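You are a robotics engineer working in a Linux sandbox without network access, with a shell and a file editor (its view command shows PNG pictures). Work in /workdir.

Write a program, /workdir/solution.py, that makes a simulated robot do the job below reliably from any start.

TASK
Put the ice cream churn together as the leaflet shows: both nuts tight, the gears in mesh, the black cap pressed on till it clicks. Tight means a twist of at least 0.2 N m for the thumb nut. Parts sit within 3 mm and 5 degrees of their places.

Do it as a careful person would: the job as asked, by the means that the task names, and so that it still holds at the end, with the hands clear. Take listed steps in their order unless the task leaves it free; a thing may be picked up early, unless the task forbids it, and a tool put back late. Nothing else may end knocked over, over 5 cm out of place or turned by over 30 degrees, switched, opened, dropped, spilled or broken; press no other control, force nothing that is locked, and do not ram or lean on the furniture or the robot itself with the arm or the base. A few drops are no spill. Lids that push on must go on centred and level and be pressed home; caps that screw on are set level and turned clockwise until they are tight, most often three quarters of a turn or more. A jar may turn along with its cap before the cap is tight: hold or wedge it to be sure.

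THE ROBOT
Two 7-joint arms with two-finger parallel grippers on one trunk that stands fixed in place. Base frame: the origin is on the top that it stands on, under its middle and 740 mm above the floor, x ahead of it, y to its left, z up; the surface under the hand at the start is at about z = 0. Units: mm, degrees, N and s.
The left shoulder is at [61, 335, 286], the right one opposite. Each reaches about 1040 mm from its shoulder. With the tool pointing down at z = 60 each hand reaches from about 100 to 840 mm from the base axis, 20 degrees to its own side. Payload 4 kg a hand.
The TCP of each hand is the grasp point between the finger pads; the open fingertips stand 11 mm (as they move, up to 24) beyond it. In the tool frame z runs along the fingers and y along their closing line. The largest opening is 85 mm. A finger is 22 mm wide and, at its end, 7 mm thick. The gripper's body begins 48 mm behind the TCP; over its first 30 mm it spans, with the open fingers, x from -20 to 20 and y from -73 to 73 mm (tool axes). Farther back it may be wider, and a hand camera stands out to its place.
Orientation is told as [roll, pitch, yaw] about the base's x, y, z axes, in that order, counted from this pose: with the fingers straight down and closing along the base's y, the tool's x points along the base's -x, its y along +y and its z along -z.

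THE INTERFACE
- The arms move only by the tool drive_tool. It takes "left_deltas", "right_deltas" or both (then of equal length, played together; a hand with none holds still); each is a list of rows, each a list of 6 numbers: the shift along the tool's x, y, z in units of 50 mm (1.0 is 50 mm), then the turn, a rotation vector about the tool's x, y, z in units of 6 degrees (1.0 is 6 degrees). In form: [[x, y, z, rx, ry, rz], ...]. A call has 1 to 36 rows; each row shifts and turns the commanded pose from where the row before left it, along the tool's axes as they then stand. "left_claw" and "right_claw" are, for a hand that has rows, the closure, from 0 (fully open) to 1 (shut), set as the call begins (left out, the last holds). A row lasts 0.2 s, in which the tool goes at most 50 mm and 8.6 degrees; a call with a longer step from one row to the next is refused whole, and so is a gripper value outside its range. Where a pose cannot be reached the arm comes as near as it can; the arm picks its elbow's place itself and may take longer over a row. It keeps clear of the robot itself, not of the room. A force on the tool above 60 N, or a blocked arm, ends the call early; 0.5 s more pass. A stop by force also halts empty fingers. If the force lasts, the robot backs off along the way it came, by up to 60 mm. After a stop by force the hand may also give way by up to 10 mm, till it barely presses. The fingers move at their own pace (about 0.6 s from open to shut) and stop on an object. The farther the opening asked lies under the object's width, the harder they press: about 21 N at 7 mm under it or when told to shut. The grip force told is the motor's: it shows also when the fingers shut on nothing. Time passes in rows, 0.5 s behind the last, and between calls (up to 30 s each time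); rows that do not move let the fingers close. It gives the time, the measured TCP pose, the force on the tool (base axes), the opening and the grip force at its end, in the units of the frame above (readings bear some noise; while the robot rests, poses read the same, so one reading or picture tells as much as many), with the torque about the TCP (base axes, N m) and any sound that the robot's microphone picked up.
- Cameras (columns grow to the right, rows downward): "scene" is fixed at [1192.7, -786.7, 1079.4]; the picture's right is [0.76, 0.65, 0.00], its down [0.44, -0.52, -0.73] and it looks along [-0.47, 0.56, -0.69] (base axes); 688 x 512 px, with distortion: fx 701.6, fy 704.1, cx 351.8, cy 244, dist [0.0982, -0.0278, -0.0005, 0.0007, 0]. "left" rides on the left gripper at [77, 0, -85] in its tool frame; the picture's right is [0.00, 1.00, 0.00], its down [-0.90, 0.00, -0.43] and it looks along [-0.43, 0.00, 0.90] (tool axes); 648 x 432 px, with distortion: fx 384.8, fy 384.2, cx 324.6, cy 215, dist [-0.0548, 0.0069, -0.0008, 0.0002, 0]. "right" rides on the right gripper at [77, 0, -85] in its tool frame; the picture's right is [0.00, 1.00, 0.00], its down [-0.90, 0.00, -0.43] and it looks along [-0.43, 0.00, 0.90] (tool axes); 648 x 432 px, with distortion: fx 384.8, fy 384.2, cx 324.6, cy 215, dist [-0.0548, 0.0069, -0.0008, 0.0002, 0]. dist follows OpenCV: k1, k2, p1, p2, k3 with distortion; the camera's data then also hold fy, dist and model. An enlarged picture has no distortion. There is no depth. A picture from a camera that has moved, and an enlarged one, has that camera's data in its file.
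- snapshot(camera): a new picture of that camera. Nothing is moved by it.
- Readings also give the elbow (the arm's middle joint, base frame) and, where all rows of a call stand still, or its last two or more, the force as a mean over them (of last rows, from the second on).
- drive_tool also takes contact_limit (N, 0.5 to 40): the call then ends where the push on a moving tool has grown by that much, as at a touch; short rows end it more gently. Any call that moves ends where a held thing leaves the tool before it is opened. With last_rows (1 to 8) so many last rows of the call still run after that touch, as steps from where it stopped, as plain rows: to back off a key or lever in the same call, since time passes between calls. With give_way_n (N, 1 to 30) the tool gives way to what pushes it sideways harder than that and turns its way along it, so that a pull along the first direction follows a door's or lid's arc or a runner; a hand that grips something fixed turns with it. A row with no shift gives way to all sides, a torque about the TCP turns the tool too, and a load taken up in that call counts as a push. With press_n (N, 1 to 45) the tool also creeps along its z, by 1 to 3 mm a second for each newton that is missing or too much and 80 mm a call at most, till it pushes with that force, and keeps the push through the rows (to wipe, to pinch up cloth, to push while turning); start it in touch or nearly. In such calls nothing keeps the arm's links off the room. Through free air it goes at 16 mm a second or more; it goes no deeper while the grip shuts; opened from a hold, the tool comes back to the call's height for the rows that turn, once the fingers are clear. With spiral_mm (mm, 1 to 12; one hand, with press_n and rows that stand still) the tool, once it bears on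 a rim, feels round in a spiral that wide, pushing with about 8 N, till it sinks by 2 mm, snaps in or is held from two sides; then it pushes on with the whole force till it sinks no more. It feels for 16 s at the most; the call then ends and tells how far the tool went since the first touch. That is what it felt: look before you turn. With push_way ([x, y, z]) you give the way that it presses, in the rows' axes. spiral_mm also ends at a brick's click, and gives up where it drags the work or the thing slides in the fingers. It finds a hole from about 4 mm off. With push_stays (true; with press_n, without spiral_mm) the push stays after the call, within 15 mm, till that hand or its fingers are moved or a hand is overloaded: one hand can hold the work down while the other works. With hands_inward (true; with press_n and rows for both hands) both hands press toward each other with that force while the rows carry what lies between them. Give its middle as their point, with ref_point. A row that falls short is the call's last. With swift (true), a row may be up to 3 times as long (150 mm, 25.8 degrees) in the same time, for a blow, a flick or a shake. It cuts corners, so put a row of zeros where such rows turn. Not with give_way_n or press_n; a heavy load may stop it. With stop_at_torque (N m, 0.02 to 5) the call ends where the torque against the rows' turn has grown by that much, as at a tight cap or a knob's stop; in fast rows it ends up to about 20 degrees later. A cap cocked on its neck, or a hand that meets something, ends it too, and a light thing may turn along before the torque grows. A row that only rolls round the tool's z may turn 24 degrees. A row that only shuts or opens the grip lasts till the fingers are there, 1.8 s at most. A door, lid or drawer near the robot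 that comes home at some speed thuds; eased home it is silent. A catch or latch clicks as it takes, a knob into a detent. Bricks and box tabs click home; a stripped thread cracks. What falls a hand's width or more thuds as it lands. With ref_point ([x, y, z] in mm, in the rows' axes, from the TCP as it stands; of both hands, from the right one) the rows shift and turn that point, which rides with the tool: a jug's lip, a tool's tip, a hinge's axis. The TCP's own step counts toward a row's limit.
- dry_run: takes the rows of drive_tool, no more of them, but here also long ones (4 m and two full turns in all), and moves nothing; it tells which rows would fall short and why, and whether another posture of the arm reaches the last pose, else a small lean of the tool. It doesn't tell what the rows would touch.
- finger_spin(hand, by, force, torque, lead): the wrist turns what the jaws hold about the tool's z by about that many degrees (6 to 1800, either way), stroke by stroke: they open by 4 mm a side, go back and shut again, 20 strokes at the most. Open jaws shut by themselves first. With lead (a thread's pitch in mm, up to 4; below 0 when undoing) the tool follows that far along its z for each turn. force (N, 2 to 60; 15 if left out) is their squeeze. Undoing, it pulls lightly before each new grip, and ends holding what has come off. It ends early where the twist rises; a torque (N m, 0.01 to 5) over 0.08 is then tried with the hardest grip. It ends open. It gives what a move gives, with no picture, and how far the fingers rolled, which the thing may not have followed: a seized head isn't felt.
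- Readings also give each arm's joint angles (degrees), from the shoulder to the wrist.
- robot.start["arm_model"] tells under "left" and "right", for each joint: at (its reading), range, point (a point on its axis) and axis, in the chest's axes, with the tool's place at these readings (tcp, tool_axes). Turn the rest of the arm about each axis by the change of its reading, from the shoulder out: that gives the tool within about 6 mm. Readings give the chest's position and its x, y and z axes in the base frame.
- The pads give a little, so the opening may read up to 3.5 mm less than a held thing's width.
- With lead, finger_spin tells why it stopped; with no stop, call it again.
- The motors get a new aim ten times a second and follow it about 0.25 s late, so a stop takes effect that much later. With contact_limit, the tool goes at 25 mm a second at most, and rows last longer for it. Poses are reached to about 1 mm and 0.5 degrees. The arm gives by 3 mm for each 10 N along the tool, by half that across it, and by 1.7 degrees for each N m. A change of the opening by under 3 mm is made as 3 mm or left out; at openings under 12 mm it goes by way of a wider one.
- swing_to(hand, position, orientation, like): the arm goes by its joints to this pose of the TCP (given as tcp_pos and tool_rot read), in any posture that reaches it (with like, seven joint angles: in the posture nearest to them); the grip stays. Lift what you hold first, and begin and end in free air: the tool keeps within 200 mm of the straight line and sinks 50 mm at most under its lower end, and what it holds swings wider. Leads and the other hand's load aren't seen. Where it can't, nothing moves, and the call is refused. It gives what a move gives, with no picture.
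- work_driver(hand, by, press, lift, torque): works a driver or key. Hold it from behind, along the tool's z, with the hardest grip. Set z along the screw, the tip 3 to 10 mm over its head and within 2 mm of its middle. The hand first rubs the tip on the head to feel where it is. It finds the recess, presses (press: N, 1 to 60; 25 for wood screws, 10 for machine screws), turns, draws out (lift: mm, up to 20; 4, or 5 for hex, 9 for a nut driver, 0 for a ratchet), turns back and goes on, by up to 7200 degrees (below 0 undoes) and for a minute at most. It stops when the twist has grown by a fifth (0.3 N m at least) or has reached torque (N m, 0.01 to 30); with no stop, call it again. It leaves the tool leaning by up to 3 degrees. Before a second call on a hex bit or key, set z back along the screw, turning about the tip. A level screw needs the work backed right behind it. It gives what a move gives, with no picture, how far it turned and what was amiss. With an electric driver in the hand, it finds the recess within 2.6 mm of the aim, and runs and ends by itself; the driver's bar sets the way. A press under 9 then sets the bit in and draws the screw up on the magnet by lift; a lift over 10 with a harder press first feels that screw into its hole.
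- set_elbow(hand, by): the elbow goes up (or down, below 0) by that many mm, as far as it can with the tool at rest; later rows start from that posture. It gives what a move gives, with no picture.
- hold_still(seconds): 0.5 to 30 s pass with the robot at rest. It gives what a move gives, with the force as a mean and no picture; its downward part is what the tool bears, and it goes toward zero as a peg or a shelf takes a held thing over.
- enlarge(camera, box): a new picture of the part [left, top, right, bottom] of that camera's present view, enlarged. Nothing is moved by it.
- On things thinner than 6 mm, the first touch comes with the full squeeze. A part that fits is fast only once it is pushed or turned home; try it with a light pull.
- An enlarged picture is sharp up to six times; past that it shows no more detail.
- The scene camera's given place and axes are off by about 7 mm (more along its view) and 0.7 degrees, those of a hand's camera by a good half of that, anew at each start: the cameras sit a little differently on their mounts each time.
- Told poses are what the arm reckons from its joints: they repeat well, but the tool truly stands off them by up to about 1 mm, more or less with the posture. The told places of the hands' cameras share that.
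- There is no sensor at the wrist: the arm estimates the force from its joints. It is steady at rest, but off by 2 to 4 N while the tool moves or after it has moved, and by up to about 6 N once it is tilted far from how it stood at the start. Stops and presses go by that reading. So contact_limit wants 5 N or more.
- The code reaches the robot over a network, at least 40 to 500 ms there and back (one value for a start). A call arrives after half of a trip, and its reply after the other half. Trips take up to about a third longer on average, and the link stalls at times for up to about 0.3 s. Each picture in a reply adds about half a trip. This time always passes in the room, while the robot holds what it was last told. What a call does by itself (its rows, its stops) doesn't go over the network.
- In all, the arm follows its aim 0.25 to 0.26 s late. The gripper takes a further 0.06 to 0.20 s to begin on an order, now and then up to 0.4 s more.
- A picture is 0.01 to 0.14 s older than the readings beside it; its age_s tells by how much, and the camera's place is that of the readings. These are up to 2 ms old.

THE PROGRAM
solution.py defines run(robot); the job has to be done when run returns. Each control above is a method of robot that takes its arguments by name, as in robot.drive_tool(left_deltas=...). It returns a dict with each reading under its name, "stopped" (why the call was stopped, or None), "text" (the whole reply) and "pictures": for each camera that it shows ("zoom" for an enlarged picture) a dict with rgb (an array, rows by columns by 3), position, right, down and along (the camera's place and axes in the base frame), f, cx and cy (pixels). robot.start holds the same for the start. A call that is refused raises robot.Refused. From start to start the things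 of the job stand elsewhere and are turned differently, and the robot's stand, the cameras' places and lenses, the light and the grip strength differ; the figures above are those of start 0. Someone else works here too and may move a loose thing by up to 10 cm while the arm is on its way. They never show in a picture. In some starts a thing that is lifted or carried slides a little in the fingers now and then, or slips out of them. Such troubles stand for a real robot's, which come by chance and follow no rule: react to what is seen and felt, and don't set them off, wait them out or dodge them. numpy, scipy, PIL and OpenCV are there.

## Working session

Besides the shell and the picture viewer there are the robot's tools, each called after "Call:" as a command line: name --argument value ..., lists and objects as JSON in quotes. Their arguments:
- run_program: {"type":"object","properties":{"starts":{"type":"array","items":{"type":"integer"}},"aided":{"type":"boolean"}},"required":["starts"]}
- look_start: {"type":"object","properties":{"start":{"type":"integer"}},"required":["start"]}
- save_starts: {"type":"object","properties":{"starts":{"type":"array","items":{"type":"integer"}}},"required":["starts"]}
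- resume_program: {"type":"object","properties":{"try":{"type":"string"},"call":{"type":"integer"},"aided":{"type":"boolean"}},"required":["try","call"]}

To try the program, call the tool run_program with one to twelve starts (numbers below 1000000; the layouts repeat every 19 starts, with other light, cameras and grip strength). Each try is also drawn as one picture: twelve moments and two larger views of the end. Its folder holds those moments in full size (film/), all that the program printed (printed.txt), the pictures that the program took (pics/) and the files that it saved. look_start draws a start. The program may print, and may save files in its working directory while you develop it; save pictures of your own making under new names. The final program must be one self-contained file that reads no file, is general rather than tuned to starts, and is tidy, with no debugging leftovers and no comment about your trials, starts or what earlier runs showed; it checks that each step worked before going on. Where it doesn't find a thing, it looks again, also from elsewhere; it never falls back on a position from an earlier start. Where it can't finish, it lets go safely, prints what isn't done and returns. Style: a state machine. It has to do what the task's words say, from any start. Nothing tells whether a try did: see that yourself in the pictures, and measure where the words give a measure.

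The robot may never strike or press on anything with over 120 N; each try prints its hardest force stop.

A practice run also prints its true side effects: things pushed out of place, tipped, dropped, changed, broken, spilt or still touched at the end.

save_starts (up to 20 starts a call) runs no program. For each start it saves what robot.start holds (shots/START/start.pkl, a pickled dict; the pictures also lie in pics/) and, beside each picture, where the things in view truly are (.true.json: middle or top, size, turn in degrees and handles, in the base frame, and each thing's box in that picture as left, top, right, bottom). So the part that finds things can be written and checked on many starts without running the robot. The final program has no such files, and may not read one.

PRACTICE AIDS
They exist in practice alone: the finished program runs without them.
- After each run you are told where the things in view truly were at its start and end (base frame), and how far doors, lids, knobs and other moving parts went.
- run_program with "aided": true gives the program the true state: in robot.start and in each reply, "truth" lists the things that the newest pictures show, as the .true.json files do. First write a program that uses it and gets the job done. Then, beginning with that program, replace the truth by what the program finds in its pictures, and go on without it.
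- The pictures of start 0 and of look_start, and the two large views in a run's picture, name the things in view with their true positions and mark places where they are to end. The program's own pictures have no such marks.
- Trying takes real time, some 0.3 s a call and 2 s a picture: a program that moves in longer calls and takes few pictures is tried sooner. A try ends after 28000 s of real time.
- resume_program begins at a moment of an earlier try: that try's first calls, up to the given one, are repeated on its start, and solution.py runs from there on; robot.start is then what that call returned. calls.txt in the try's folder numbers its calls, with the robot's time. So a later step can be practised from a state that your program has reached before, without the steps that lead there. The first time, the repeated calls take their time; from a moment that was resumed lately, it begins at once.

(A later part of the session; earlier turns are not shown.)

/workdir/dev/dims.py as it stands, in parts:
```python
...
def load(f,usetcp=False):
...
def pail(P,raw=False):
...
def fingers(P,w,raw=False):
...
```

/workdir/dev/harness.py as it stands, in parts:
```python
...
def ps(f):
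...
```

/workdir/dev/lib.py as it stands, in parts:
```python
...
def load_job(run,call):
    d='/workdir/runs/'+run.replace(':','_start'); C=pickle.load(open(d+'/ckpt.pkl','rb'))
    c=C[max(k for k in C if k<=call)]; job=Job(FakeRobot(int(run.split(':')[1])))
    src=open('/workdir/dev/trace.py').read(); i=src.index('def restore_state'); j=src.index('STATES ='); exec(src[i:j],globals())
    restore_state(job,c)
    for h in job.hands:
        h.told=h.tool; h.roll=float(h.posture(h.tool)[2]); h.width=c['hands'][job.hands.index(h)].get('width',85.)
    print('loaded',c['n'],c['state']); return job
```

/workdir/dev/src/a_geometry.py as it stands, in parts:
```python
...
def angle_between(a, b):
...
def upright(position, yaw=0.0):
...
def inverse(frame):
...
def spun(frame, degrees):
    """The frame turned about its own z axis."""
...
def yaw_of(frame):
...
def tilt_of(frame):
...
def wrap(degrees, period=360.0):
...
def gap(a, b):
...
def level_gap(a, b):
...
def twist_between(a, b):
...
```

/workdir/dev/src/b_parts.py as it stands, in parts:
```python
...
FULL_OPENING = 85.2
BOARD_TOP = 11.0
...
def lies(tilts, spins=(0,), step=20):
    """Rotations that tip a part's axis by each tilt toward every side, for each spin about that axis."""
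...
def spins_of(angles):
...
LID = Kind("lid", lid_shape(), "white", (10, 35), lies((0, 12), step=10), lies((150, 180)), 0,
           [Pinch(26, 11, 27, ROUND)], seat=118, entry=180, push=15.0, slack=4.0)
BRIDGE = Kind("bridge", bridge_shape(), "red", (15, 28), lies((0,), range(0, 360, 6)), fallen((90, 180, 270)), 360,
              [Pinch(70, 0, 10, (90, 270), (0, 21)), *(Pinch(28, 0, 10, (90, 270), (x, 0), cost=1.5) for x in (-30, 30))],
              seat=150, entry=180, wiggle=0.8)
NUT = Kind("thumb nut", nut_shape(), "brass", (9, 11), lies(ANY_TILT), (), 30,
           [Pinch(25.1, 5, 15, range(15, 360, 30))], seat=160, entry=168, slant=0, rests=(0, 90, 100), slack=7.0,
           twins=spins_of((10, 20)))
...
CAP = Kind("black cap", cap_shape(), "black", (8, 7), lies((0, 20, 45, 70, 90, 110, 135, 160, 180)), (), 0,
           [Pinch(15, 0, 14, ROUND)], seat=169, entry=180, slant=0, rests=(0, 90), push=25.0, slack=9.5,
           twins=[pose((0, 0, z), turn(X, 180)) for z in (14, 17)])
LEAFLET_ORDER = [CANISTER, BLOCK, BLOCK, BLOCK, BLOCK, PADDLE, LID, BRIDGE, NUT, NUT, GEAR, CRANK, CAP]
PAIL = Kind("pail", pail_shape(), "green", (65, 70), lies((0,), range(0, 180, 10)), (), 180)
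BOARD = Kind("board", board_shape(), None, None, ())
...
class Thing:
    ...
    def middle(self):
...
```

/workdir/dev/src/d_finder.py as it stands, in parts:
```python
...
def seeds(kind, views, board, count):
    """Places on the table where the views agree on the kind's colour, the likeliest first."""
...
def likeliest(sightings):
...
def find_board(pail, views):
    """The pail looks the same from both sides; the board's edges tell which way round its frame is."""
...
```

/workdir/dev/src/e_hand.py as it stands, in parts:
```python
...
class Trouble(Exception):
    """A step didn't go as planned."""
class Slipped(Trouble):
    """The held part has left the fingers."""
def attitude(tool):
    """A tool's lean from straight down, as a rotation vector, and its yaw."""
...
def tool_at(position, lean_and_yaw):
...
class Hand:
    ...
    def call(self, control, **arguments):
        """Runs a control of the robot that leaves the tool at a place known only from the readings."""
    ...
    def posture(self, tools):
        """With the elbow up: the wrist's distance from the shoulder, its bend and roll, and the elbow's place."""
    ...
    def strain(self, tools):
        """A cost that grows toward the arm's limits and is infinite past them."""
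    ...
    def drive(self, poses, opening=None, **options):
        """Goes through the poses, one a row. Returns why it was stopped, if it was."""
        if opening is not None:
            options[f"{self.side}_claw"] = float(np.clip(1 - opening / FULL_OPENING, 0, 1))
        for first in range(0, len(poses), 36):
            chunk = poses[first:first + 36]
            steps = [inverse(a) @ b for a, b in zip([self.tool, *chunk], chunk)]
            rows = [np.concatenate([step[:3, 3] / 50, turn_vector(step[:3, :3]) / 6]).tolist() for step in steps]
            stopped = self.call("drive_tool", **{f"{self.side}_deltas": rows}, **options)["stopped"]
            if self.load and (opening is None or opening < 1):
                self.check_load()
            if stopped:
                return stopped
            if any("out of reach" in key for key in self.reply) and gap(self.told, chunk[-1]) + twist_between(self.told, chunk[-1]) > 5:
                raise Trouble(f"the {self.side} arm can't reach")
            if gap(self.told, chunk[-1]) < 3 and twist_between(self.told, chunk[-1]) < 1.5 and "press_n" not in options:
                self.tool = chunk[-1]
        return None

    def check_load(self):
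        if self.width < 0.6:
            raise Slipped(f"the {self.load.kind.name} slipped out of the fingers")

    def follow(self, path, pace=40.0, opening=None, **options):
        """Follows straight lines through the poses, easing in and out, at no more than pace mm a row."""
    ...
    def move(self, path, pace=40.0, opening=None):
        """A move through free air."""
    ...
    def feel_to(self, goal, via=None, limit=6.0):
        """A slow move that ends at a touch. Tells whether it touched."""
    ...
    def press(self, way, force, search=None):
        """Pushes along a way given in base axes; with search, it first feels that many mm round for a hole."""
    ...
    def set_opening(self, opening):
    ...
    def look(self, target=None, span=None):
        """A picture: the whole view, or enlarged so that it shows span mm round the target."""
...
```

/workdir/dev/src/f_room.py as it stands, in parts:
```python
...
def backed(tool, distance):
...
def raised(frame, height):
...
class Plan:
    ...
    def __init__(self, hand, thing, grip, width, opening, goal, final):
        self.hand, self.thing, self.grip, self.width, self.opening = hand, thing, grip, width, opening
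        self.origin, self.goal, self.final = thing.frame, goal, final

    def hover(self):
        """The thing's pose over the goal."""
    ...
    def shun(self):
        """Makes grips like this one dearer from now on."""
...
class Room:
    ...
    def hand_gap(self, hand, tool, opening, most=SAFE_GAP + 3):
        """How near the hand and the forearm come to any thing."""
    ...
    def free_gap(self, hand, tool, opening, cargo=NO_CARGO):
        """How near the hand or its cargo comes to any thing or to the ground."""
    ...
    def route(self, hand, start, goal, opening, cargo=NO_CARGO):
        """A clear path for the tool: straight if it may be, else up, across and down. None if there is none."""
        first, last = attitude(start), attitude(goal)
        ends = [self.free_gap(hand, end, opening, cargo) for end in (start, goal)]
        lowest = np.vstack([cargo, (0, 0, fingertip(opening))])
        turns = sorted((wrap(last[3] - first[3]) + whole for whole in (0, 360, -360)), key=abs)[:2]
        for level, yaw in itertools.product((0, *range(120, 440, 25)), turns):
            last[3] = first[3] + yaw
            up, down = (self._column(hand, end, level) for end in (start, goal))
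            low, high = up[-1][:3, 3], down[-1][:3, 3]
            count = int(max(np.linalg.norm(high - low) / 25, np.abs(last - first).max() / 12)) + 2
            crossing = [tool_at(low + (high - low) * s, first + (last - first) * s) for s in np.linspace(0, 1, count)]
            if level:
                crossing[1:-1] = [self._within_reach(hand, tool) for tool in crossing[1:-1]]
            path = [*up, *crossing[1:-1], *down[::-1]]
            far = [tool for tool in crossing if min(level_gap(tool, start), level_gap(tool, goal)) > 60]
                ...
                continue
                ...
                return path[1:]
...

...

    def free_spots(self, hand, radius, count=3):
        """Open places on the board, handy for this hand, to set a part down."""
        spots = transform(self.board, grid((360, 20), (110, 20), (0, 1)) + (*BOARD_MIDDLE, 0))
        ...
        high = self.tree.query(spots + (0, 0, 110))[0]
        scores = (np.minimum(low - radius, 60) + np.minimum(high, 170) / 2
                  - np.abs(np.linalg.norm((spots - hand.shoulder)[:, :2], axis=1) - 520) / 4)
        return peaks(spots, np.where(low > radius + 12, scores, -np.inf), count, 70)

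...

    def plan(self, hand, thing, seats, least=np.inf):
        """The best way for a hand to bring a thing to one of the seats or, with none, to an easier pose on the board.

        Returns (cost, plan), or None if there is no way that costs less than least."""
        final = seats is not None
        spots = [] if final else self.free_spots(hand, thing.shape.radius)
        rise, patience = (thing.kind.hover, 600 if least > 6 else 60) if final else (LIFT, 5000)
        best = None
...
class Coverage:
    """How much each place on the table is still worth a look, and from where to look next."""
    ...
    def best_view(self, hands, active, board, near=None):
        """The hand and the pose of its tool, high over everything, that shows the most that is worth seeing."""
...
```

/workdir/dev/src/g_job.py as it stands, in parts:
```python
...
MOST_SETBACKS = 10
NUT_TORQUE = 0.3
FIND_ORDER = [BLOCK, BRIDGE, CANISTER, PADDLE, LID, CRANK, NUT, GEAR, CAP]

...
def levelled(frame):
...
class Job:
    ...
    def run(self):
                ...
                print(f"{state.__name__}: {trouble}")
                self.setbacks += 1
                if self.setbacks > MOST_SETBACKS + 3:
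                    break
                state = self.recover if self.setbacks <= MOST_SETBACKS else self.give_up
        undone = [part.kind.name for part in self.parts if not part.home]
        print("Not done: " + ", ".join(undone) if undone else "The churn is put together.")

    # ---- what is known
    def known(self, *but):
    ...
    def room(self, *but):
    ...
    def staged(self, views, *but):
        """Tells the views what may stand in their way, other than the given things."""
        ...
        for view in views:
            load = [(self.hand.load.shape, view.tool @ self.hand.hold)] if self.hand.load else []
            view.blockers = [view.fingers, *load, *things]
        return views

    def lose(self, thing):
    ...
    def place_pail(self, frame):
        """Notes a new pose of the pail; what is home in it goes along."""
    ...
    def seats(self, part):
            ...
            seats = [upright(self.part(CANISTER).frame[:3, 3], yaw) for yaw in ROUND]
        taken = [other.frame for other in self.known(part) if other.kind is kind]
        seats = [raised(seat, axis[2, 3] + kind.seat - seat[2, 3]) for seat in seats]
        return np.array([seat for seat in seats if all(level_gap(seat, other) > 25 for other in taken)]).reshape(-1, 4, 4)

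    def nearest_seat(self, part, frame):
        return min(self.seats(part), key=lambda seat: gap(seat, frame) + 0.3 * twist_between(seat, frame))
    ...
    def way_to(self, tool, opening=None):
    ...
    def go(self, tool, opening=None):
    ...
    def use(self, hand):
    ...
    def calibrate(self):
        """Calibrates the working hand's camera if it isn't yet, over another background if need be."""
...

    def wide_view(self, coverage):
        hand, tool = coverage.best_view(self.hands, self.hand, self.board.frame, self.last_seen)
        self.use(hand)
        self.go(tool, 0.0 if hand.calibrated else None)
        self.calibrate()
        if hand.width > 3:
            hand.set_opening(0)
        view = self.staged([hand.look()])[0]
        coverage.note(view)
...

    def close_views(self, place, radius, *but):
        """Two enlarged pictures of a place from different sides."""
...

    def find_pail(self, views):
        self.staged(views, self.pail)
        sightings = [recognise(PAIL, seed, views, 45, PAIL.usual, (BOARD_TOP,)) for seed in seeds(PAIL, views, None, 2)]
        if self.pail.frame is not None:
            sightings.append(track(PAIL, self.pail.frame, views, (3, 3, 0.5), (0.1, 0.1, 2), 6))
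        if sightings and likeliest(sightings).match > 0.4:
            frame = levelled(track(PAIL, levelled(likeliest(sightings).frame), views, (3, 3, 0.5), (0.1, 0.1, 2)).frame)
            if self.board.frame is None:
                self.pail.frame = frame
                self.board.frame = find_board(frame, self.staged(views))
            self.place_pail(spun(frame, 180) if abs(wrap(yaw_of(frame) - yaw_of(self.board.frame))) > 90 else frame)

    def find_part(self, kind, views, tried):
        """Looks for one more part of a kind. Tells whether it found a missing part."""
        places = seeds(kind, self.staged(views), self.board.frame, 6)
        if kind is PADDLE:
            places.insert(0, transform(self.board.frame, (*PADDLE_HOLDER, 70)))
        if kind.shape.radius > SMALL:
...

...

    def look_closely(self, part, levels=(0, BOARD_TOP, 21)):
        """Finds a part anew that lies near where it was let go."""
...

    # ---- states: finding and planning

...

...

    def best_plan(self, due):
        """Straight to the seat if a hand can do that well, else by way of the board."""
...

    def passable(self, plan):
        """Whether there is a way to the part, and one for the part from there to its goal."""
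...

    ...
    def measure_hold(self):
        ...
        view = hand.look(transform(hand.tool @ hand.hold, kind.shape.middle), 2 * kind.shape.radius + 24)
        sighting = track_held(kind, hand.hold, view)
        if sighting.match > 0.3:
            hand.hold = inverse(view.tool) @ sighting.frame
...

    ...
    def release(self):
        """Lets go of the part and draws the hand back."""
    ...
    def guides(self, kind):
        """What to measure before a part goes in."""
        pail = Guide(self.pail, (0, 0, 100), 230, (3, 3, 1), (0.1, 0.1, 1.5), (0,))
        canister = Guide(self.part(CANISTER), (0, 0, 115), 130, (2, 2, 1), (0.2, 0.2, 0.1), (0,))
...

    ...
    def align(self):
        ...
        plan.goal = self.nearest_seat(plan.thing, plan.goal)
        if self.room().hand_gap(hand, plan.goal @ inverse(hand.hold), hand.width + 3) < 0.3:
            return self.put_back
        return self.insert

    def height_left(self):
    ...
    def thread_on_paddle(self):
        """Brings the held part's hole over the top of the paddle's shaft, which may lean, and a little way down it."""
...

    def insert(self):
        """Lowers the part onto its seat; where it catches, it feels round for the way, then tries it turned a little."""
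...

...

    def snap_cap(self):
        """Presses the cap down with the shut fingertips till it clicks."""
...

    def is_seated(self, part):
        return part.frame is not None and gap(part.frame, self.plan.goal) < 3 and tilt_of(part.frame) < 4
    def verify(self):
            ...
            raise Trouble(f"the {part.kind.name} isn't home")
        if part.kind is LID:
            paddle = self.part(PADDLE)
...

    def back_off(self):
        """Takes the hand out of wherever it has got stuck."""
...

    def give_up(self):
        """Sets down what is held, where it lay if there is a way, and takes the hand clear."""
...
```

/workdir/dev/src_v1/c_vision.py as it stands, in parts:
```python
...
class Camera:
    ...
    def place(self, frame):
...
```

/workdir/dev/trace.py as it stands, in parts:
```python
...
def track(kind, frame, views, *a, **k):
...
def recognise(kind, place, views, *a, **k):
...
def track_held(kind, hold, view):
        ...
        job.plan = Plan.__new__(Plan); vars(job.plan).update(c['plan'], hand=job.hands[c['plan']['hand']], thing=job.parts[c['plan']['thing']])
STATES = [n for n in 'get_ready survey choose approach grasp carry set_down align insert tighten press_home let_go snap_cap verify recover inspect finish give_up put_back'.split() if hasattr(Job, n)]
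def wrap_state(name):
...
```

```bash
cd /workdir/dev; for s in 17 0 13 2 8 11 7; do echo == $s; grep -h "finger_spin\|TROUBLE" ../runs/009_start$s/log.txt | sed -e "s/finger_spin {.*'lead': 1.0}//" | cut -c1-230; done; sed -n '/finger_spin/,+25p' ../runs/009_start17/log.txt | head -40 | cut -c1-400
```

```text
== 17
[163 443s r1116 c99]      [550.2, 82.6, 202.7] [1.1, 0.1, 0.9] [-0.3, -0.7, 0.2] 37.2 j [75.1, 133.1]  {'fingers rolled': 720.0, 'strokes': 5}
[165 503s r1258 c100]      [551.5, 83.4, 200.3] [1.0, 0.0, 0.7] [-0.6, -1.2, 0.0] 37.2 j [74.8, 132.8]  {'fingers rolled': 720.0, 'strokes': 5}
[167 562s r1434 c100]      [551.0, 82.8, 197.2] [1.4, -0.7, 0.7] [-0.9, -0.7, 0.1] 36.7 j [74.0, 131.9]  {'fingers rolled': 720.0, 'strokes': 5}
[190 660s r1691 c104]      [549.5, -92.6, 203.1] [1.6, -0.4, 30.3] [0.1, -1.0, 0.7] 36.4 j [89.0, 101.0]  {'fingers rolled': 720.0, 'strokes': 5}
[192 719s r1863 c105]      [549.6, -93.8, 200.6] [2.0, -0.6, 29.9] [0.4, -0.5, 0.9] 37.2 j [89.2, 101.7]  {'fingers rolled': 720.0, 'strokes': 5}
[194 778s r2044 c106]      [549.1, -93.1, 197.5] [1.9, -1.0, 29.9] [0.8, -0.2, 0.2] 36.7 j [88.2, 101.5]  {'fingers rolled': 720.0, 'strokes': 5}
[196 792s r2086 c106]      [549.3, -93.8, 197.5] [1.2, -0.1, 8.8] [0.4, -1.0, 0.8] 36.1 j [87.2, 121.4] the twist at the wrist rose to the torque asked for {'fingers rolled': 11.0, 'strokes': 2}
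== 0
[162 434s r1081 c99]      [500.2, -43.6, 202.8] [0.6, 0.6, 59.6] [-0.7, -1.9, -1.5] 39.1 j [75.8, 68.4]  {'fingers rolled': 720.0, 'strokes': 5}
[164 494s r1211 c99]      [500.5, -43.6, 201.4] [1.1, 0.4, 59.4] [-0.5, -0.1, -0.1] 39.6 j [76.3, 69.3]  {'fingers rolled': 720.0, 'strokes': 6}
[166 554s r1371 c100]      [501.0, -43.3, 198.8] [1.6, 0.4, 59.5] [-0.3, -1.3, -0.9] 37.7 j [76.8, 69.7]  {'fingers rolled': 720.0, 'strokes': 6}
[168 569s r1415 c100]      [500.2, -43.7, 199.1] [1.4, 0.3, 59.6] [-0.4, -1.2, 1.5] 37.7 j [76.5, 69.5] the twist at the wrist rose to the torque asked for {'fingers rolled': 46.0, 'strokes': 2}
[191 668s r1655 c105]      [500.5, 132.8, 202.5] [-1.4, -0.8, 89.2] [-0.5, 0.5, 0.0] 39.1 j [62.9, 54.4]  {'fingers rolled': 720.0, 'strokes': 6}
[193 728s r1815 c106]      [500.6, 132.4, 201.1] [-2.0, -1.2, 89.0] [0.2, -0.5, 0.5] 39.6 j [62.3, 53.7]  {'fingers rolled': 720.0, 'strokes': 6}
[195 788s r1988 c107]      [500.3, 132.1, 199.5] [-3.1, -1.6, 88.6] [-0.1, -0.4, -0.2] 37.7 j [61.0, 53.0]  {'fingers rolled': 720.0, 'strokes': 6}
[197 804s r2034 c107]      [500.5, 132.6, 199.5] [-2.8, -1.2, 87.5] [-1.5, -0.3, -0.3] 37.7 j [60.9, 54.6] the twist at the wrist rose to the torque asked for {'fingers rolled': 46.0, 'strokes': 2}
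== 13
[168 452s r1157 c106]      [589.5, 94.4, 207.3] [-0.2, 0.1, -15.3] [-1.5, -1.4, -0.3] 37.2 j [79.4, 152.2]  {'fingers rolled': 720.0, 'strokes': 5}
[170 511s r1310 c107]      [589.1, 94.5, 205.6] [0.3, 0.3, -15.3] [-1.1, -0.7, 0.0] 37.2 j [79.5, 152.2]  {'fingers rolled': 720.0, 'strokes': 5}
[172 570s r1516 c107]      [588.8, 94.6, 203.6] [0.5, -0.4, -15.6] [0.1, 0.2, -0.7] 37.2 j [78.2, 152.1]  {'fingers rolled': 720.0, 'strokes': 5}
[174 592s r1582 c108]      [588.9, 94.8, 203.7] [-0.3, -0.1, 141.8] [-0.5, 0.4, 0.7] 37.6 j [73.7, 11.5] the twist at the wrist rose to the torque asked for {'fingers rolled': 11.0, 'strokes': 2}
[217 736s r1953 c120]      [465.6, -29.8, 203.8] [-1.8, -0.4, 14.0] [-0.6, -0.6, 0.2] 37.2 j [70.0, 106.7]  {'fingers rolled': 720.0, 'strokes': 5}
[227 751s r1990 c126] TROUBLE verify the thumb nut isn't home
[235 827s r2199 c127]      [464.4, -30.2, 201.8] [-0.6, -0.7, 110.9] [-0.1, -1.1, -0.1] 38.4 j [69.8, 21.0]  {'fingers rolled': 720.0, 'strokes': 6}
[237 887s r2413 c128]      [464.2, -30.4, 200.3] [-1.0, -1.4, 110.3] [-0.7, 0.2, -0.4] 37.2 j [70.3, 20.3]  {'fingers rolled': 720.0, 'strokes': 6}
[239 902s r2457 c128]      [463.9, -30.0, 200.3] [-1.2, -1.5, 117.0] [0.2, -0.9, -0.1] 37.2 j [70.5, 14.3] the twist at the wrist rose to the torque asked for {'fingers rolled': 45.0, 'strokes': 2}
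== 2
[167 457s r1138 c98]      [549.5, -43.7, 203.2] [2.0, -0.4, 60.3] [1.1, -0.3, 1.5] 37.6 j [83.7, 74.4]  {'fingers rolled': 720.0, 'strokes': 5}
[169 517s r1269 c98]      [549.3, -43.9, 201.9] [1.8, -0.5, 60.2] [1.2, -1.0, -0.2] 37.6 j [83.4, 74.3]  {'fingers rolled': 720.0, 'strokes': 6}
[181 539s r1310 c101] TROUBLE grasp the fingers didn't close on the thumb nut as they should
[208 655s r1601 c121]      [550.3, 131.7, 202.8] [1.5, -0.7, -0.4] [0.7, -0.1, 1.0] 39.1 j [72.4, 136.8]  {'fingers rolled': 720.0, 'strokes': 5}
[210 714s r1770 c122]      [549.8, 132.0, 202.1] [0.9, -1.1, -0.1] [1.5, -0.5, 0.6] 39.6 j [71.5, 136.2]  {'fingers rolled': 720.0, 'strokes': 5}
== 8
[172 429s r1103 c106]      [550.0, 133.1, 204.9] [0.3, -0.1, 90.3] [2.0, -1.6, -0.1] 39.4 j [69.4, 57.8]  {'fingers rolled': 720.0, 'strokes': 5}
[181 438s r1127 c110] TROUBLE verify the thumb nut isn't home
[189 453s r1153 c112] TROUBLE grasp the thumb nut slipped out of the fingers
[260 683s r1628 c225] TROUBLE survey not every part could be found
== 11
[99 236s r643 c82] TROUBLE verify the paddle isn't home
[122 306s r871 c86] TROUBLE insert the paddle stays 5 mm above its seat
[124 309s r883 c87] TROUBLE carry no clear way for the left arm
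[126 312s r889 c88] TROUBLE carry no clear way for the left arm
[128 313s r894 c88] TROUBLE carry no clear way for the left arm
== 7
[131 309s r810 c90] TROUBLE carry the left arm was stopped: stopped in row 5 (left hand): the held thing left the tool; the commanded pose is now the measured one
[133 314s r821 c91] TROUBLE carry the bridge slipped out of the fingers
[148 354s r898 c100] TROUBLE carry the bridge slipped out of the fingers
[163 443s r1116 c99]     finger_spin {'hand': 'left', 'by': 720, 'force': 15, 'torque': 0.3, 'lead': 1.0} [550.2, 82.6, 202.7] [1.1, 0.1, 0.9] [-0.3, -0.7, 0.2] 37.2 j [75.1, 133.1]  {'fingers rolled': 720.0, 'strokes': 5}
[163 443s r1116 c99] time_s: 443.0
left_tcp_pos: [550.2, 82.6, 202.7]
left_tool_rot: [1.1, 0.1, 0.9]
left_wrist_force: [-0.3, -0.7, 0.2]
left_mean force: [-0.46, -0.6, 0.25]
left_wrist_torque: [0.04, -0.15, -0.05]
left_wi ... 133.1]
left_elbow: [344.0, 298.0, 595.0]
right_tcp_pos: [401.9, -560.0, 380.3]
right_tool_rot: [0.2, 0.1, 90.3]
right_wrist_force: [1.3, 0.3, -0.9]
right_mean force: [1.27, 0.33, -0.87]
right_wrist_torque: [-0.25, 0.22, 0.04]
right_width: 85.1
right_grasp_force: 0.0
right_joint angles: [-18.5, 13.6, 20.8, 78.0, -4.6, 89.4, -50.9]
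right_elbow: [154.0, -368.2, 694.0]
chest position: [-0.1, -0.2, 285.7]
chest axes: [[1.0, 0.0, 0.0], [0.0, 1.0, 0.0], [0.0, 0.0, 1.0]]
fingers rolled: 720.0
strokes: 5
[164 443s r1120 c100] TRACK 044_164_track_thumbnut match 0.91 len 87 (550.0 83.3 175.9 yaw -21.1 tilt 0.0) d=[0.35 0.   0.99] r=[-0.    0.02 -6.14]
[165 503s r1258 c100]     finger_spin {'hand': 'left', 'by': 720, 'force': 15, 'torque': 0.3, 'lead': 1.0} [551.5, 83.4, 200.3] [1.0, 0.0, 0.7] [-0.6, -1.2, 0.0] 37.2 j [74.8, 132.8]  {'fingers rolled': 720.0, 'strokes': 5}
[165 503s r1258 c100] time_s: 502.6
left_tcp_pos: [551.5, 83.4, 200.3]
[167 562s r1434 c100]     finger_spin {'hand': 'left', 'by': 720, 'force': 15, 'torque': 0.3, 'lead': 1.0} [551.0, 82.8, 197.2] [1.4, -0.7, 0.7] [-0.9, -0.7, 0.1] 36.7 j [74.0, 131.9]  {'fingers rolled': 720.0, 'strokes': 5}
[167 562s r1434 c100] time_s: 561.8
left_tcp_pos: [551.0, 82.8, 197.2]
left_tool_rot: [1.4, -0.7, 0.7]
left_wrist_force: [-0.9, -0.7, 0.1]
left_mean force: [-0.94, -0.76, 0.03]
left_wrist_torque: [0.09, -0.32, 0.02]
left_w ... 131.9]
left_elbow: [345.1, 299.9, 594.0]
right_tcp_pos: [401.9, -560.0, 380.3]
right_tool_rot: [0.2, 0.1, 90.3]
right_wrist_force: [1.3, 0.6, -1.0]
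right_mean force: [1.32, 0.58, -0.98]
right_wrist_torque: [-0.29, 0.23, 0.07]
```

```bash
cd /workdir/dev; python3 lv.py 009:15 0 20 aj | cut -c1-260; python3 lv.py 009:11 100 130 a | cut -c1-260; cat > /tmp/t1.py <<'E'
import sys; sys.path.insert(0,'/workdir/dev')
from lib import *
job=load_job('009:15',4); h=job.hand
print(h.side, ps(h.tool), h.roll, h.posture(h.tool), attitude(h.tool))
hand,tool=Coverage().best_view(job.hands,h,None,None)
print(hand.side, ps(tool), attitude(tool), hand.posture(tool))
print(job.way_to(tool))
E
OMP_NUM_THREADS=1 python3 /tmp/t1.py
```

```text
0 0s STATE get_ready
1 1s {n2} [357.4 -117.6 386.8] [-0.1 0.1 0.0] [0.9 0.2 -1.0] 85.2 j [88.9 140.6] 
2 2s {n2} [408.3 652.8 380.1] [0.0 0.0 0.0] [0.4 1.3 -1.8] 85.2 j [93.2 -130.5] 
3 10s {n36} [397.2 -536.6 380.2] [0.0 -0.1 104.5] [2.7 0.2 -0.4] 85.2 j [88.6 -40.3] 
4 11s {n4} [399.2 -560.6 380.1] [0.1 0.0 89.8] [-0.3 1.1 -1.2] 85.2 j [89.2 -51.1] 
4 11s STATE survey
4 11s TROUBLE survey no clear way for the left arm
4 11s STATE recover
5 13s {n2} [408.4 652.9 381.2] [0.0 0.0 0.0] [0.3 0.8 -2.2] 85.2 j [93.4 -130.5] 
5 13s STATE choose
5 13s STATE survey
5 13s TROUBLE survey no clear way for the left arm
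5 13s STATE recover
6 14s {n2} [408.1 652.7 382.1] [0.0 0.0 0.0] [-0.2 0.8 -1.5] 85.2 j [93.6 -130.5] 
6 14s STATE choose
6 14s STATE survey
6 14s TROUBLE survey no clear way for the left arm
6 14s STATE recover
7 15s {n2} [408.2 652.9 382.8] [0.0 0.0 0.0] [-0.2 0.4 -1.9] 85.2 j [93.7 -130.5] 
7 15s STATE choose
7 15s DEV STOP
7 15s END
100 238s {n2} [311.0 -28.1 306.4] [-6.8 19.0 118.5] [2.6 -0.4 0.2] 85.1 
100 238s STATE choose paddle
100 238s STATE approach plan left paddle final from (488.8 -56.2 25.1 yaw 60.1 tilt 4.5) lean 5 grip [0. 0. 167.43] goal (499.0 -53.2 25.3 yaw 60.0 tilt 0.0)
101 241s {n8 claw 0.68} [482.2 -44.5 243.6] [4.3 0.7 146.7] [-1.4 0.3 1.6] 27.4 
103 243s {n2} [502.3 -47.3 235.9] [4.0 -1.6 150.1] [-1.6 -2.4 0.3] 27.4 
104 243s TRACK 026 paddle match 0.40 len 353 (488.0 -51.1 25.1 yaw 60.5 tilt 3.9) d=[-0.8 5.17 0.01] r=[2.78 0.3 0.27]
104 243s STATE grasp paddle
105 246s {n12 contact_limit: 6.0} [500.2 -52.3 192.2] [1.9 -3.4 150.4] [-1.5 -0.9 -0.7] 27.4 
106 248s {n1 claw 1.0} [500.5 -51.9 192.4] [1.6 -3.4 150.4] [-1.0 -0.1 -0.1] 5.7 
107 250s {n6} [500.6 -52.3 227.9] [1.9 -3.4 150.4] [-0.7 -0.6 1.6] 5.7 
107 250s STATE carry paddle
108 250s HELD 027 paddle match 0.59 len 569 tool axes d=[10.61 0.19 -2.36] r=[-0.2 5.98 0.32] hold [10.61 0.19 165.06]
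109 252s {n6} [505.4 -57.4 314.9] [-0.2 -6.1 150.3] [0.6 -1.1 -1.7] 5.7 
109 252s STATE align paddle
110 254s {n7} [455.0 -107.4 319.8] [-0.2 -6.1 150.3] [0.5 0.2 0.5] 5.7 
112 257s {n9} [470.4 -57.7 319.8] [-0.2 -6.1 150.3] [-0.8 -1.0 1.0] 5.7 
114 259s {n5} [505.2 -58.0 315.3] [-0.2 -6.1 150.3] [-0.9 0.3 0.0] 5.7 
115 259s HELD 028 paddle match 0.61 len 592 tool axes d=[-0.05 -0.19 0.51] r=[-0.04 0.2 -0.14] hold [10.56 -0. 165.57]
115 259s TRACK 029 canister match 0.72 len 1519 (498.4 -54.0 21.0 yaw 45.1 tilt 0.0) d=[-0.58 -0.8 0.01] r=[-0. 0.01 -0.]
115 259s STATE insert paddle
116 262s {n5} [505.1 -58.0 307.0] [-0.2 -6.1 150.3] [-1.8 1.9 0.7] 5.7 
117 268s {n27 contact_limit: 6.0} [505.6 -58.3 198.9] [-0.5 -5.9 150.4] [-1.9 -1.6 1.6] 5.7 TOUCH 
118 285s {n5 press_n: 8.0  spiral_mm: 3.0} [505.6 -61.2 197.8] [-0.6 -5.7 149.7] [-0.6 1.1 3.3] 5.7 {the left tool went since the first touch: [0.1 -2.9 -1.0]}
119 286s {n2} [504.7 -61.0 197.7] [-0.7 -5.5 150.1] [-0.7 1.9 0.5] 5.7 
120 287s {n6 contact_limit: 6.0} [504.8 -57.9 197.7] [-0.1 -6.5 150.4] [-1.5 0.3 0.5] 5.7 TOUCH 
121 305s {n5 press_n: 8.0  spiral_mm: 3.0} [504.9 -61.1 196.7] [-0.5 -6.3 149.6] [1.3 -0.6 8.8] 5.7 {the left tool went since the first touch: [0.0 -2.9 -0.9]}
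122 306s {n2} [504.7 -60.0 196.5] [-0.1 -6.2 150.1] [1.6 -0.5 3.9] 5.7 
122 306s TROUBLE insert the paddle stays 5 mm above its seat
122 306s STATE recover paddle
123 309s {n15} [504.5 -60.8 314.3] [0.1 -6.5 150.1] [0.6 -0.9 0.6] 5.7 
123 309s STATE put_back paddle
123 309s STATE carry paddle
124 309s HELD 030 paddle match 0.65 len 652 tool axes d=[0.47 -0.11 7.09] r=[0.02 0.52 -0.77] hold [11.03 -0.11 172.66]
124 309s TROUBLE carry no clear way for the left arm
124 309s STATE recover paddle
125 312s {n2} [504.7 -60.7 315.8] [0.1 -6.5 150.1] [0.0 -1.3 0.8] 5.7 
125 312s STATE carry paddle
126 312s HELD 031 paddle match 0.63 len 632 tool axes d=[-0. 0.46 0.28] r=[-0.2 0.05 0.13] hold [11.02 0.35 172.94]
126 312s TROUBLE carry no clear way for the left arm
126 312s STATE recover paddle
127 313s {n2} [504.7 -60.7 316.9] [0.1 -6.5 150.1] [-0.4 -1.7 1.6] 5.7 
127 313s STATE put_back paddle
127 313s STATE carry paddle
128 313s HELD 032 paddle match 0.62 len 621 tool axes d=[-0.07 0.15 0.1] r=[-0.08 -0.01 -0.05] hold [10.96 0.5 173.04]
128 313s TROUBLE carry no clear way for the left arm
128 313s STATE recover paddle
128 313s DEV STOP
128 313s END
loaded 4 recover
left (408.2 653.0 380.0 yaw 180.0 tilt 180.0) 137.78082569283234 (array(622.24), np.float64(92.5864299655622), np.float64(137.78082569283234), array([175.67, 442.02, 675.32])) [0. 0. 0. 0.]
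left (420.0 60.0 380.0 yaw 180.0 tilt 180.0) [0. 0. 0. 0.] (array(608.07), np.float64(91.26028282822114), np.float64(-142.85300907606182), array([169.54, 249.75, 682.59]))
None
```

```bash
cd /workdir/dev; cp -r src src_v2; cat > /tmp/t2.py <<'E'
import json,glob
for n in range(19):
    f=glob.glob(f'/workdir/shots/{n}/pics/*scene.true.json') or glob.glob(f'/workdir/shots/{n}/**/*scene*.true.json',recursive=True)
    T=json.load(open(f[0])); T=T if isinstance(T,list) else T.get('things',T)
    print(n,[(t['centre'],t['yaw']) for t in T if t['name']=='churn pail'])
E
python3 /tmp/t2.py
python3 - <<'E'
import re
def sub(path, old, new, n=1):
    s=open(path).read(); assert s.count(old)==n, (path, old[:60], s.count(old)); open(path,'w').write(s.replace(old,new))
b='src/b_parts.py'; e='src/e_hand.py'; f='src/f_room.py'; g='src/g_job.py'
sub(b,"seat=169, entry=180, slant=0, rests=(0, 90), push=25.0, slack=9.5","seat=170, entry=180, slant=0, rests=(0, 90), push=25.0, slack=8.5")
sub(b,"seat=150, entry=180, wiggle=0.8)","seat=150, entry=180)")
sub(b,'lies((0,), range(0, 180, 10)), (), 180)','lies((0,), range(0, 180, 8)), (), 180,\n            twins=spins_of((-8, -4, 4, 8)))')
sub(e,'''            if self.load and (opening is None or opening < 1):
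                self.check_load()
''','''            if self.load and (self.width < 0.6 or "left the tool" in str(stopped)):
                raise Slipped(f"the {self.load.kind.name} slipped out of the fingers")
''')
sub(e,'''    def check_load(self):
        if self.width < 0.6:
            raise Slipped(f"the {self.load.kind.name} slipped out of the fingers")

''','')
sub(f,"for whole in (0, 360, -360)), key=abs)[:2]","for whole in (0, 360, -360)), key=abs)")
sub(f,'''    def free_spots(self, hand, radius, count=3):
        """Open places on the board, handy for this hand, to set a part down."""''','''    def free_spots(self, hands, radius, count=3):
        """Open places on the board, handy for all these hands, to set a part down."""''')
sub(f,'''        scores = (np.minimum(low - radius, 60) + np.minimum(high, 170) / 2
                  - np.abs(np.linalg.norm((spots - hand.shoulder)[:, :2], axis=1) - 520) / 4)
''','''        distances = np.array([np.linalg.norm((spots - hand.shoulder)[:, :2], axis=1) for hand in hands])
        scores = (np.minimum(low - radius, 60) + np.minimum(high, 170) / 2
                  - np.abs(distances - 520).max(0) / 4 - np.maximum(distances.max(0) - 640, 0))
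''')
sub(f,'''    def plan(self, hand, thing, seats, least=np.inf):
        """The best way for a hand to bring a thing to one of the seats or, with none, to an easier pose on the board.

        Returns (cost, plan), or None if there is no way that costs less than least."""
        final = seats is not None
        spots = [] if final else self.free_spots(hand, thing.shape.radius)
''','''    def plan(self, hand, thing, seats, least=np.inf, taker=None):
        """The best way for a hand to bring a thing to one of the seats or, given a taker, to a pose on the board
        that is easier for that hand. Returns (cost, plan), or None if there is no way that costs less than least."""
        final = taker is None
        spots = [] if final else self.free_spots((hand, taker), thing.shape.radius)
''')
E
grep -n "twins" src/*.py | head -20
```

```text
0 [([500.0, 45.0, 95.0], 90.0)]
1 [([550.0, 45.0, 95.0], 90.0)]
2 [([550.0, 45.0, 95.0], 90.0)]
3 [([500.0, -55.0, 95.0], 90.0)]
4 [([550.0, -55.0, 95.0], 90.0)]
5 [([500.0, 45.0, 95.0], 90.0)]
6 [([450.0, -5.0, 95.0], 90.0)]
7 [([550.0, 95.0, 95.0], 90.0)]
8 [([550.0, 45.0, 95.0], 90.0)]
9 [([527.0, 32.0, 95.0], 45.0)]
10 [([500.0, 45.0, 95.0], 90.0)]
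11 [([500.0, -55.0, 95.0], 90.0)]
12 [([550.0, 45.0, 95.0], 90.0)]
13 [([527.0, 32.0, 95.0], 45.0)]
14 [([463.0, 32.0, 95.0], 135.0)]
15 [([527.0, 32.0, 95.0], 45.0)]
16 [([500.0, -5.0, 95.0], 90.0)]
17 [([550.0, -5.0, 95.0], 90.0)]
18 [([450.0, -5.0, 95.0], 90.0)]
src/b_parts.py:223:                 slant=30, rests=(0,), push=8.0, wiggle=0.0, slack=2.0, twins=()):
src/b_parts.py:234:        self.twins = twins  # poses, in its own frame, in which it looks nearly the same
src/b_parts.py:263:           twins=spins_of((10, 20)))
src/b_parts.py:266:            seat=160, entry=180, slant=15, rests=(0, 15, 30, 115), wiggle=6.0, twins=spins_of((30, 60)))
src/b_parts.py:270:             seat=160, entry=180, slant=15, wiggle=2.0, twins=spins_of(range(12, 360, 12)))
src/b_parts.py:273:           twins=[pose((0, 0, z), turn(X, 180)) for z in (14, 17)])
src/b_parts.py:276:            twins=spins_of((-8, -4, 4, 8)))
src/d_finder.py:89:    twins = [fit(shape, best.frame @ twin, views, reach * np.array([1, 0.5, 0.3]), (3, 3, 3), (5, 5, 5)) for twin in kind.twins]
src/d_finder.py:90:    return likeliest([best, *(Sighting(kind, frame, views) for frame in twins)])
```

```bash
cd /workdir/dev; python3 - <<'E'
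def sub(path, old, new, n=1):
    s=open(path).read(); assert s.count(old)==n, (path, old[:60], s.count(old)); open(path,'w').write(s.replace(old,new))
def between(path, a, b, new):
    s=open(path).read(); i=s.index(a); j=s.index(b,i); open(path,'w').write(s[:i]+new+s[j:])
g='src/g_job.py'
sub(g,"NUT_TORQUE = 0.3\n","NUT_TORQUE, NUT_PITCH = 0.33, 1.0\n")
sub(g,'''                self.setbacks += 1
                if self.setbacks > MOST_SETBACKS + 3:
                    break
                state = self.recover if self.setbacks <= MOST_SETBACKS else self.give_up
''','''                self.setbacks += 1
                if self.setbacks > MOST_SETBACKS + 3:
                    break
                state = self.mind_slip() if isinstance(trouble, Slipped) else self.recover
                if self.setbacks > MOST_SETBACKS:
                    state = self.give_up
''')
sub(g,'''            load = [(self.hand.load.shape, view.tool @ self.hand.hold)] if self.hand.load else []
''','''            load = [(self.hand.load.shape, view.tool @ self.hand.hold)] if self.hand.load not in (None, *but) else []
''')
sub(g,'''        taken = [other.frame for other in self.known(part) if other.kind is kind]
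        seats = [raised(seat, axis[2, 3] + kind.seat - seat[2, 3]) for seat in seats]
        return np.array([seat for seat in seats if all(level_gap(seat, other) > 25 for other in taken)]).reshape(-1, 4, 4)
''','''        taken = [other.frame for other in self.known(part) if other.kind is kind]
        seats = [raised(seat, axis[2, 3] + kind.seat - seat[2, 3]) for seat in seats
                 if all(level_gap(seat, other) > 25 for other in taken)]
        return np.array([seat for seat in seats if level_gap(seat, part.frame) < 12] or seats).reshape(-1, 4, 4)
''')
between(g,"    def wide_view(self, coverage):","        self.calibrate()\n        if hand.width > 3",'''    def wide_view(self, coverage):
        for _ in range(6):
            hand, tool = coverage.best_view(self.hands, self.hand, self.board.frame, self.last_seen)
            self.use(hand)
            if self.way_to(tool):
                break
        self.go(tool, 0.0 if hand.calibrated else None)
''')
between(g,"    def find_pail(self, views):","    def find_part(self",'''    def find_pail(self, views):
        """Finds the pail and, the first time, the board. Small changes are left to the close looks to tell."""
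        self.staged(views, self.pail)
        frames = [recognise(PAIL, seed, views, 45, PAIL.usual, (BOARD_TOP,)).frame for seed in seeds(PAIL, views, None, 2)]
        frames += [self.pail.frame] if self.pail.frame is not None else []
        sightings = [track(PAIL, upright((*frame[:2, 3], BOARD_TOP), yaw_of(frame)), views, (3, 3, 0.1), (0.1, 0.1, 2), 6, (0, -4, 4))
                     for frame in frames]
        if not sightings or likeliest(sightings).match < 0.4:
            return
        frame = levelled(likeliest(sightings).frame)
        if not any(part.home for part in self.parts):
            self.board.frame = self.pail.frame = find_board(frame, self.staged(views, self.pail))
        frame = spun(frame, 180) if abs(wrap(yaw_of(frame) - yaw_of(self.pail.frame))) > 90 else frame
        if gap(frame, self.pail.frame) > 6 or twist_between(frame, self.pail.frame) > 6:
            self.place_pail(frame)

''')
between(g,"    def look_closely(self","    # ---- states: finding and planning",'''    def look_closely(self, part):
        """Finds a part anew that lies near where it was let go."""
        close = self.close_views(part.middle(), part.shape.radius + 10, part)
        sighting = recognise(part.kind, part.middle(), close, 14, part.kind.usual) if close else None
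        if sighting and sighting.match > 0.38:
            part.frame = sighting.frame
        else:
            self.lose(part)

''')
between(g,"    def best_plan(self, due):","    def passable(self",'''    def taker(self, hand, seats):
        """The hand that is to put a part in after this hand has set it down."""
        tools = np.array([tool_at(seat[:3, 3] + 70 * Z, np.array([0, 0, 0, yaw])) for seat in seats for yaw in (0, 120, 240)])
        return min(self.hands, key=lambda other: other.strain(tools).min() - 0.5 * (other is hand))

    def best_plan(self, due):
        """Straight to the seat if a hand can do that well, else by way of the board."""
        best, least = None, 12.0 + 4 * self.regrasps
        pairs = sorted(itertools.product(self.hands, due), key=lambda pair: np.linalg.norm(pair[0].shoulder - pair[1].middle()))
        for final in (True, False)[:1 + (self.regrasps < 7)]:
            for hand, part in pairs:
                change, seats = 1.5 * (hand is not self.hand), self.seats(part)
                found = self.room(part).plan(hand, part, seats, least - change, None if final else self.taker(hand, seats))
                if found:
                    least, best = found[0] + change - 0.7, found[1]
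            if best:
                return best
            least = np.inf
        return None

''')
sub(g,"        sighting = track_held(kind, hand.hold, view)\n","        sighting = track_held(kind, hand.hold, self.staged([view], hand.load)[0])\n")
sub(g,"(0, 0, 100), 230, (3, 3, 1), (0.1, 0.1, 1.5), (0,))","(0, 0, 100), 230, (3, 3, 0.5), (0.1, 0.1, 1.5), (0, -3, 3))")
sub(g,'''        if self.room().hand_gap(hand, plan.goal @ inverse(hand.hold), hand.width + 3) < 0.3:
            return self.put_back
        return self.insert
''','''        cramped = self.room().hand_gap(hand, plan.goal @ inverse(hand.hold), hand.width + 3) < 0.3
        askew = kind is NUT and (np.linalg.norm(hand.hold[:2, 3]) > 2.5 or angle_between(hand.hold[:3, 2], -Z) > 4)
        if cramped or askew:
            raise Trouble(f"the {kind.name} can't be put in as it is held")
        return self.insert
''')
between(g,"    def insert(self):","    def snap_cap(self",'''    def has_slid(self):
        """Measures the hold anew and tells whether the part has moved in the fingers."""
        hand, before = self.hand, self.hand.hold
        self.measure_hold()
        if gap(hand.hold, before) < 1.5 and twist_between(hand.hold, before) < 2:
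            hand.hold = before
        return hand.hold is not before

    def insert(self):
        """Lowers the part onto its seat; where it catches, it feels round for the way, then tries it turned a little."""
        plan, hand, kind = self.plan, self.hand, self.plan.thing.kind
        hand.sounds.clear()
        if kind in (LID, BRIDGE):
            self.thread_on_paddle()
            height = max(self.height_left() - 4, 0)
        else:
            height = kind.entry - kind.seat + 6
            hand.move([raised(plan.goal, height) @ inverse(hand.hold)], 8.0)
        for twist in (0, 1, -1, 2, -2)[:5 if kind.wiggle else 2]:
            seated = spun(plan.goal, twist * kind.wiggle) @ inverse(hand.hold)
            hand.feel_to(raised(seated, -2), via=raised(seated, height))
            if self.height_left() > kind.slack and not self.has_slid():
                hand.press(-Z, min(kind.push, 10), 3.0)
            if self.height_left() < kind.slack:
                break
            hand.move([raised(hand.tool, 3)], 5.0)
            height = self.height_left()
        else:
            raise Trouble(f"the {kind.name} stays {self.height_left():.0f} mm above its seat")
        if level_gap(hand.tool @ hand.hold, plan.goal) > 4.5 or (kind is NUT and self.height_left() < 3):
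            raise Trouble(f"the {kind.name} has gone down beside its seat")
        return {NUT: self.tighten, LID: self.press_home, CAP: self.press_home}.get(kind, self.let_go)

    def press_home(self):
        self.hand.press(-Z, self.plan.thing.kind.push)
        return self.let_go

    def tighten(self):
        """Spins the nut down its stud till the twist rises. After every two turns the hand is centred on it anew."""
        plan, hand = self.plan, self.hand
        height, hand.load = self.height_left(), None
        for _ in range(7):
            plan.thing.frame = raised(plan.goal, height)
            stopped = hand.call("finger_spin", hand=hand.side, by=720, force=15, torque=NUT_TORQUE, lead=NUT_PITCH)["stopped"]
            if stopped:
                break
            height = max(height - 2 * NUT_PITCH, 0)
            hand.move([tool_at(plan.goal[:3, 3] + (height + hand.hold[2, 3]) * Z, attitude(hand.tool) * (0, 0, 0, 1))], 5.0)
        if "torque asked for" not in str(stopped):
            raise Trouble(f"the thumb nut doesn't get tight: {stopped}")
        hand.move([backed(hand.tool, 32)], 15.0)
        return self.verify

    def let_go(self):
        self.release()
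        clicked = any(word in sound for sound in self.hand.sounds for word in ("click", "snap"))
        return self.snap_cap if self.plan.thing.kind is CAP and not clicked else self.verify

''')
between(g,"    def is_seated(self","        if part.kind is LID:",'''    def sight_on_seat(self, views):
        """The part just put in, as it sits on its seat or a little over it."""
        kind, seat = self.plan.thing.kind, upright(self.plan.goal[:3, 3], yaw_of(self.plan.thing.frame))
        starts = [raised(spun(seat, spin), rise) for rise in (0, 3, 6) for spin in ((0, 10, 20) if kind is NUT else (0,))]
        return likeliest([*(track(kind, start, views, (1, 1, 1.5), (0.2, 0.2, 4)) for start in starts),
                          track(kind, seat, views, (3, 3, 1), (2, 2, 4), 7)])

    def is_seated(self, sighting):
        return sighting.match > 0.42 and gap(sighting.frame, self.plan.goal) < 3 and tilt_of(sighting.frame) < 5

    def verify(self):
        """Looks at the part just put in, and from two other sides if it doesn't seem home."""
        hand, part = self.hand, self.plan.thing
        opening = min(2 * part.shape.radius + 20, FULL_OPENING)
        if self.room().hand_gap(hand, hand.tool, opening) > 5:
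            hand.set_opening(opening)
        sighting = self.sight_on_seat(self.staged([hand.look(part.middle(), 2 * part.shape.radius + 30)], part))
        if not self.is_seated(sighting):
            close = self.close_views(part.middle(), part.shape.radius + 10, part)
            sighting = self.sight_on_seat(close) if close else sighting
            if close and sighting.match < 0.42:
                sighting = recognise(part.kind, part.middle(), close, 14, part.kind.usual, self.plan.goal[2, 3] + np.arange(0, 25, 6))
        part.frame = sighting.frame
        if sighting.match < 0.35:
            self.lose(part)
        if not self.is_seated(sighting):
            raise Trouble(f"the {part.kind.name} isn't home")
''')
between(g,"    def back_off(self):","    def give_up(self",'''    def mind_slip(self):
        """Notes that the part has left the fingers. If it was over its seat, it may have fallen into place."""
        hand, part = self.hand, self.hand.load
        part.frame, hand.load = hand.tool @ hand.hold, None
        if self.plan.final and level_gap(part.frame, self.plan.goal) < 10:
            part.frame = self.plan.goal
            return self.inspect_seat
        self.lose(part)
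        return self.recover

    def inspect_seat(self):
        self.back_off()
        return self.verify

    def back_off(self):
        """Takes the hand out of wherever it has got stuck."""
        hand = self.hand
        if not hand.load:
            hand.move([backed(hand.tool, 40 if self.room().free_gap(hand, hand.tool, hand.width) < 20 else 1)], 10.0)
        elif level_gap(hand.tool @ hand.hold, self.plan.goal) < 15:
            hand.move([raised(hand.tool, max((self.plan.hover() - hand.tool @ hand.hold)[2, 3], 1))], 10.0)

    def recover(self):
        """With empty fingers it plans anew. With a part it tries once more, then puts the part back."""
        self.back_off()
        if not self.hand.load:
            return self.choose
        self.plan.failures += 1
        stuck = self.last_seen is not None or self.plan.failures > 1
        return self.put_back if stuck and level_gap(self.plan.origin, self.pail.frame) > 100 else self.carry

    def put_back(self):
        """Takes the held part back to where it lay."""
        self.plan.shun()
        self.plan.goal, self.plan.final = self.plan.origin, False
        return self.carry

''')
sub('src/f_room.py',"        self.origin, self.goal, self.final = thing.frame, goal, final\n","        self.origin, self.goal, self.final = thing.frame, goal, final\n        self.failures = 0\n")
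sub('trace.py',"verify recover inspect finish","verify recover inspect_seat finish")
E
grep -n "lose(\|last_seen" src/g_job.py
```

```text
28:        self.last_seen = None  # where a lost part was
67:    def lose(self, thing):
68:        self.last_seen, thing.frame, thing.home = thing.middle(), None, False
140:            hand, tool = coverage.best_view(self.hands, self.hand, self.board.frame, self.last_seen)
227:            self.lose(part)
238:            self.lose(part)
262:                self.last_seen = transform(self.board.frame, (0, 260, 0))
265:                self.leaflet.frame, self.last_seen = find_leaflet(self.board.frame, views), None
271:                self.last_seen = None
309:        if not due or self.last_seen is not None:
318:        self.lose(due[0])
341:            self.lose(part)
353:            self.lose(part)
358:            self.lose(part)
444:                self.last_seen = self.pail.middle()
560:            self.lose(part)
580:        self.lose(part)
601:        stuck = self.last_seen is not None or self.plan.failures > 1
```

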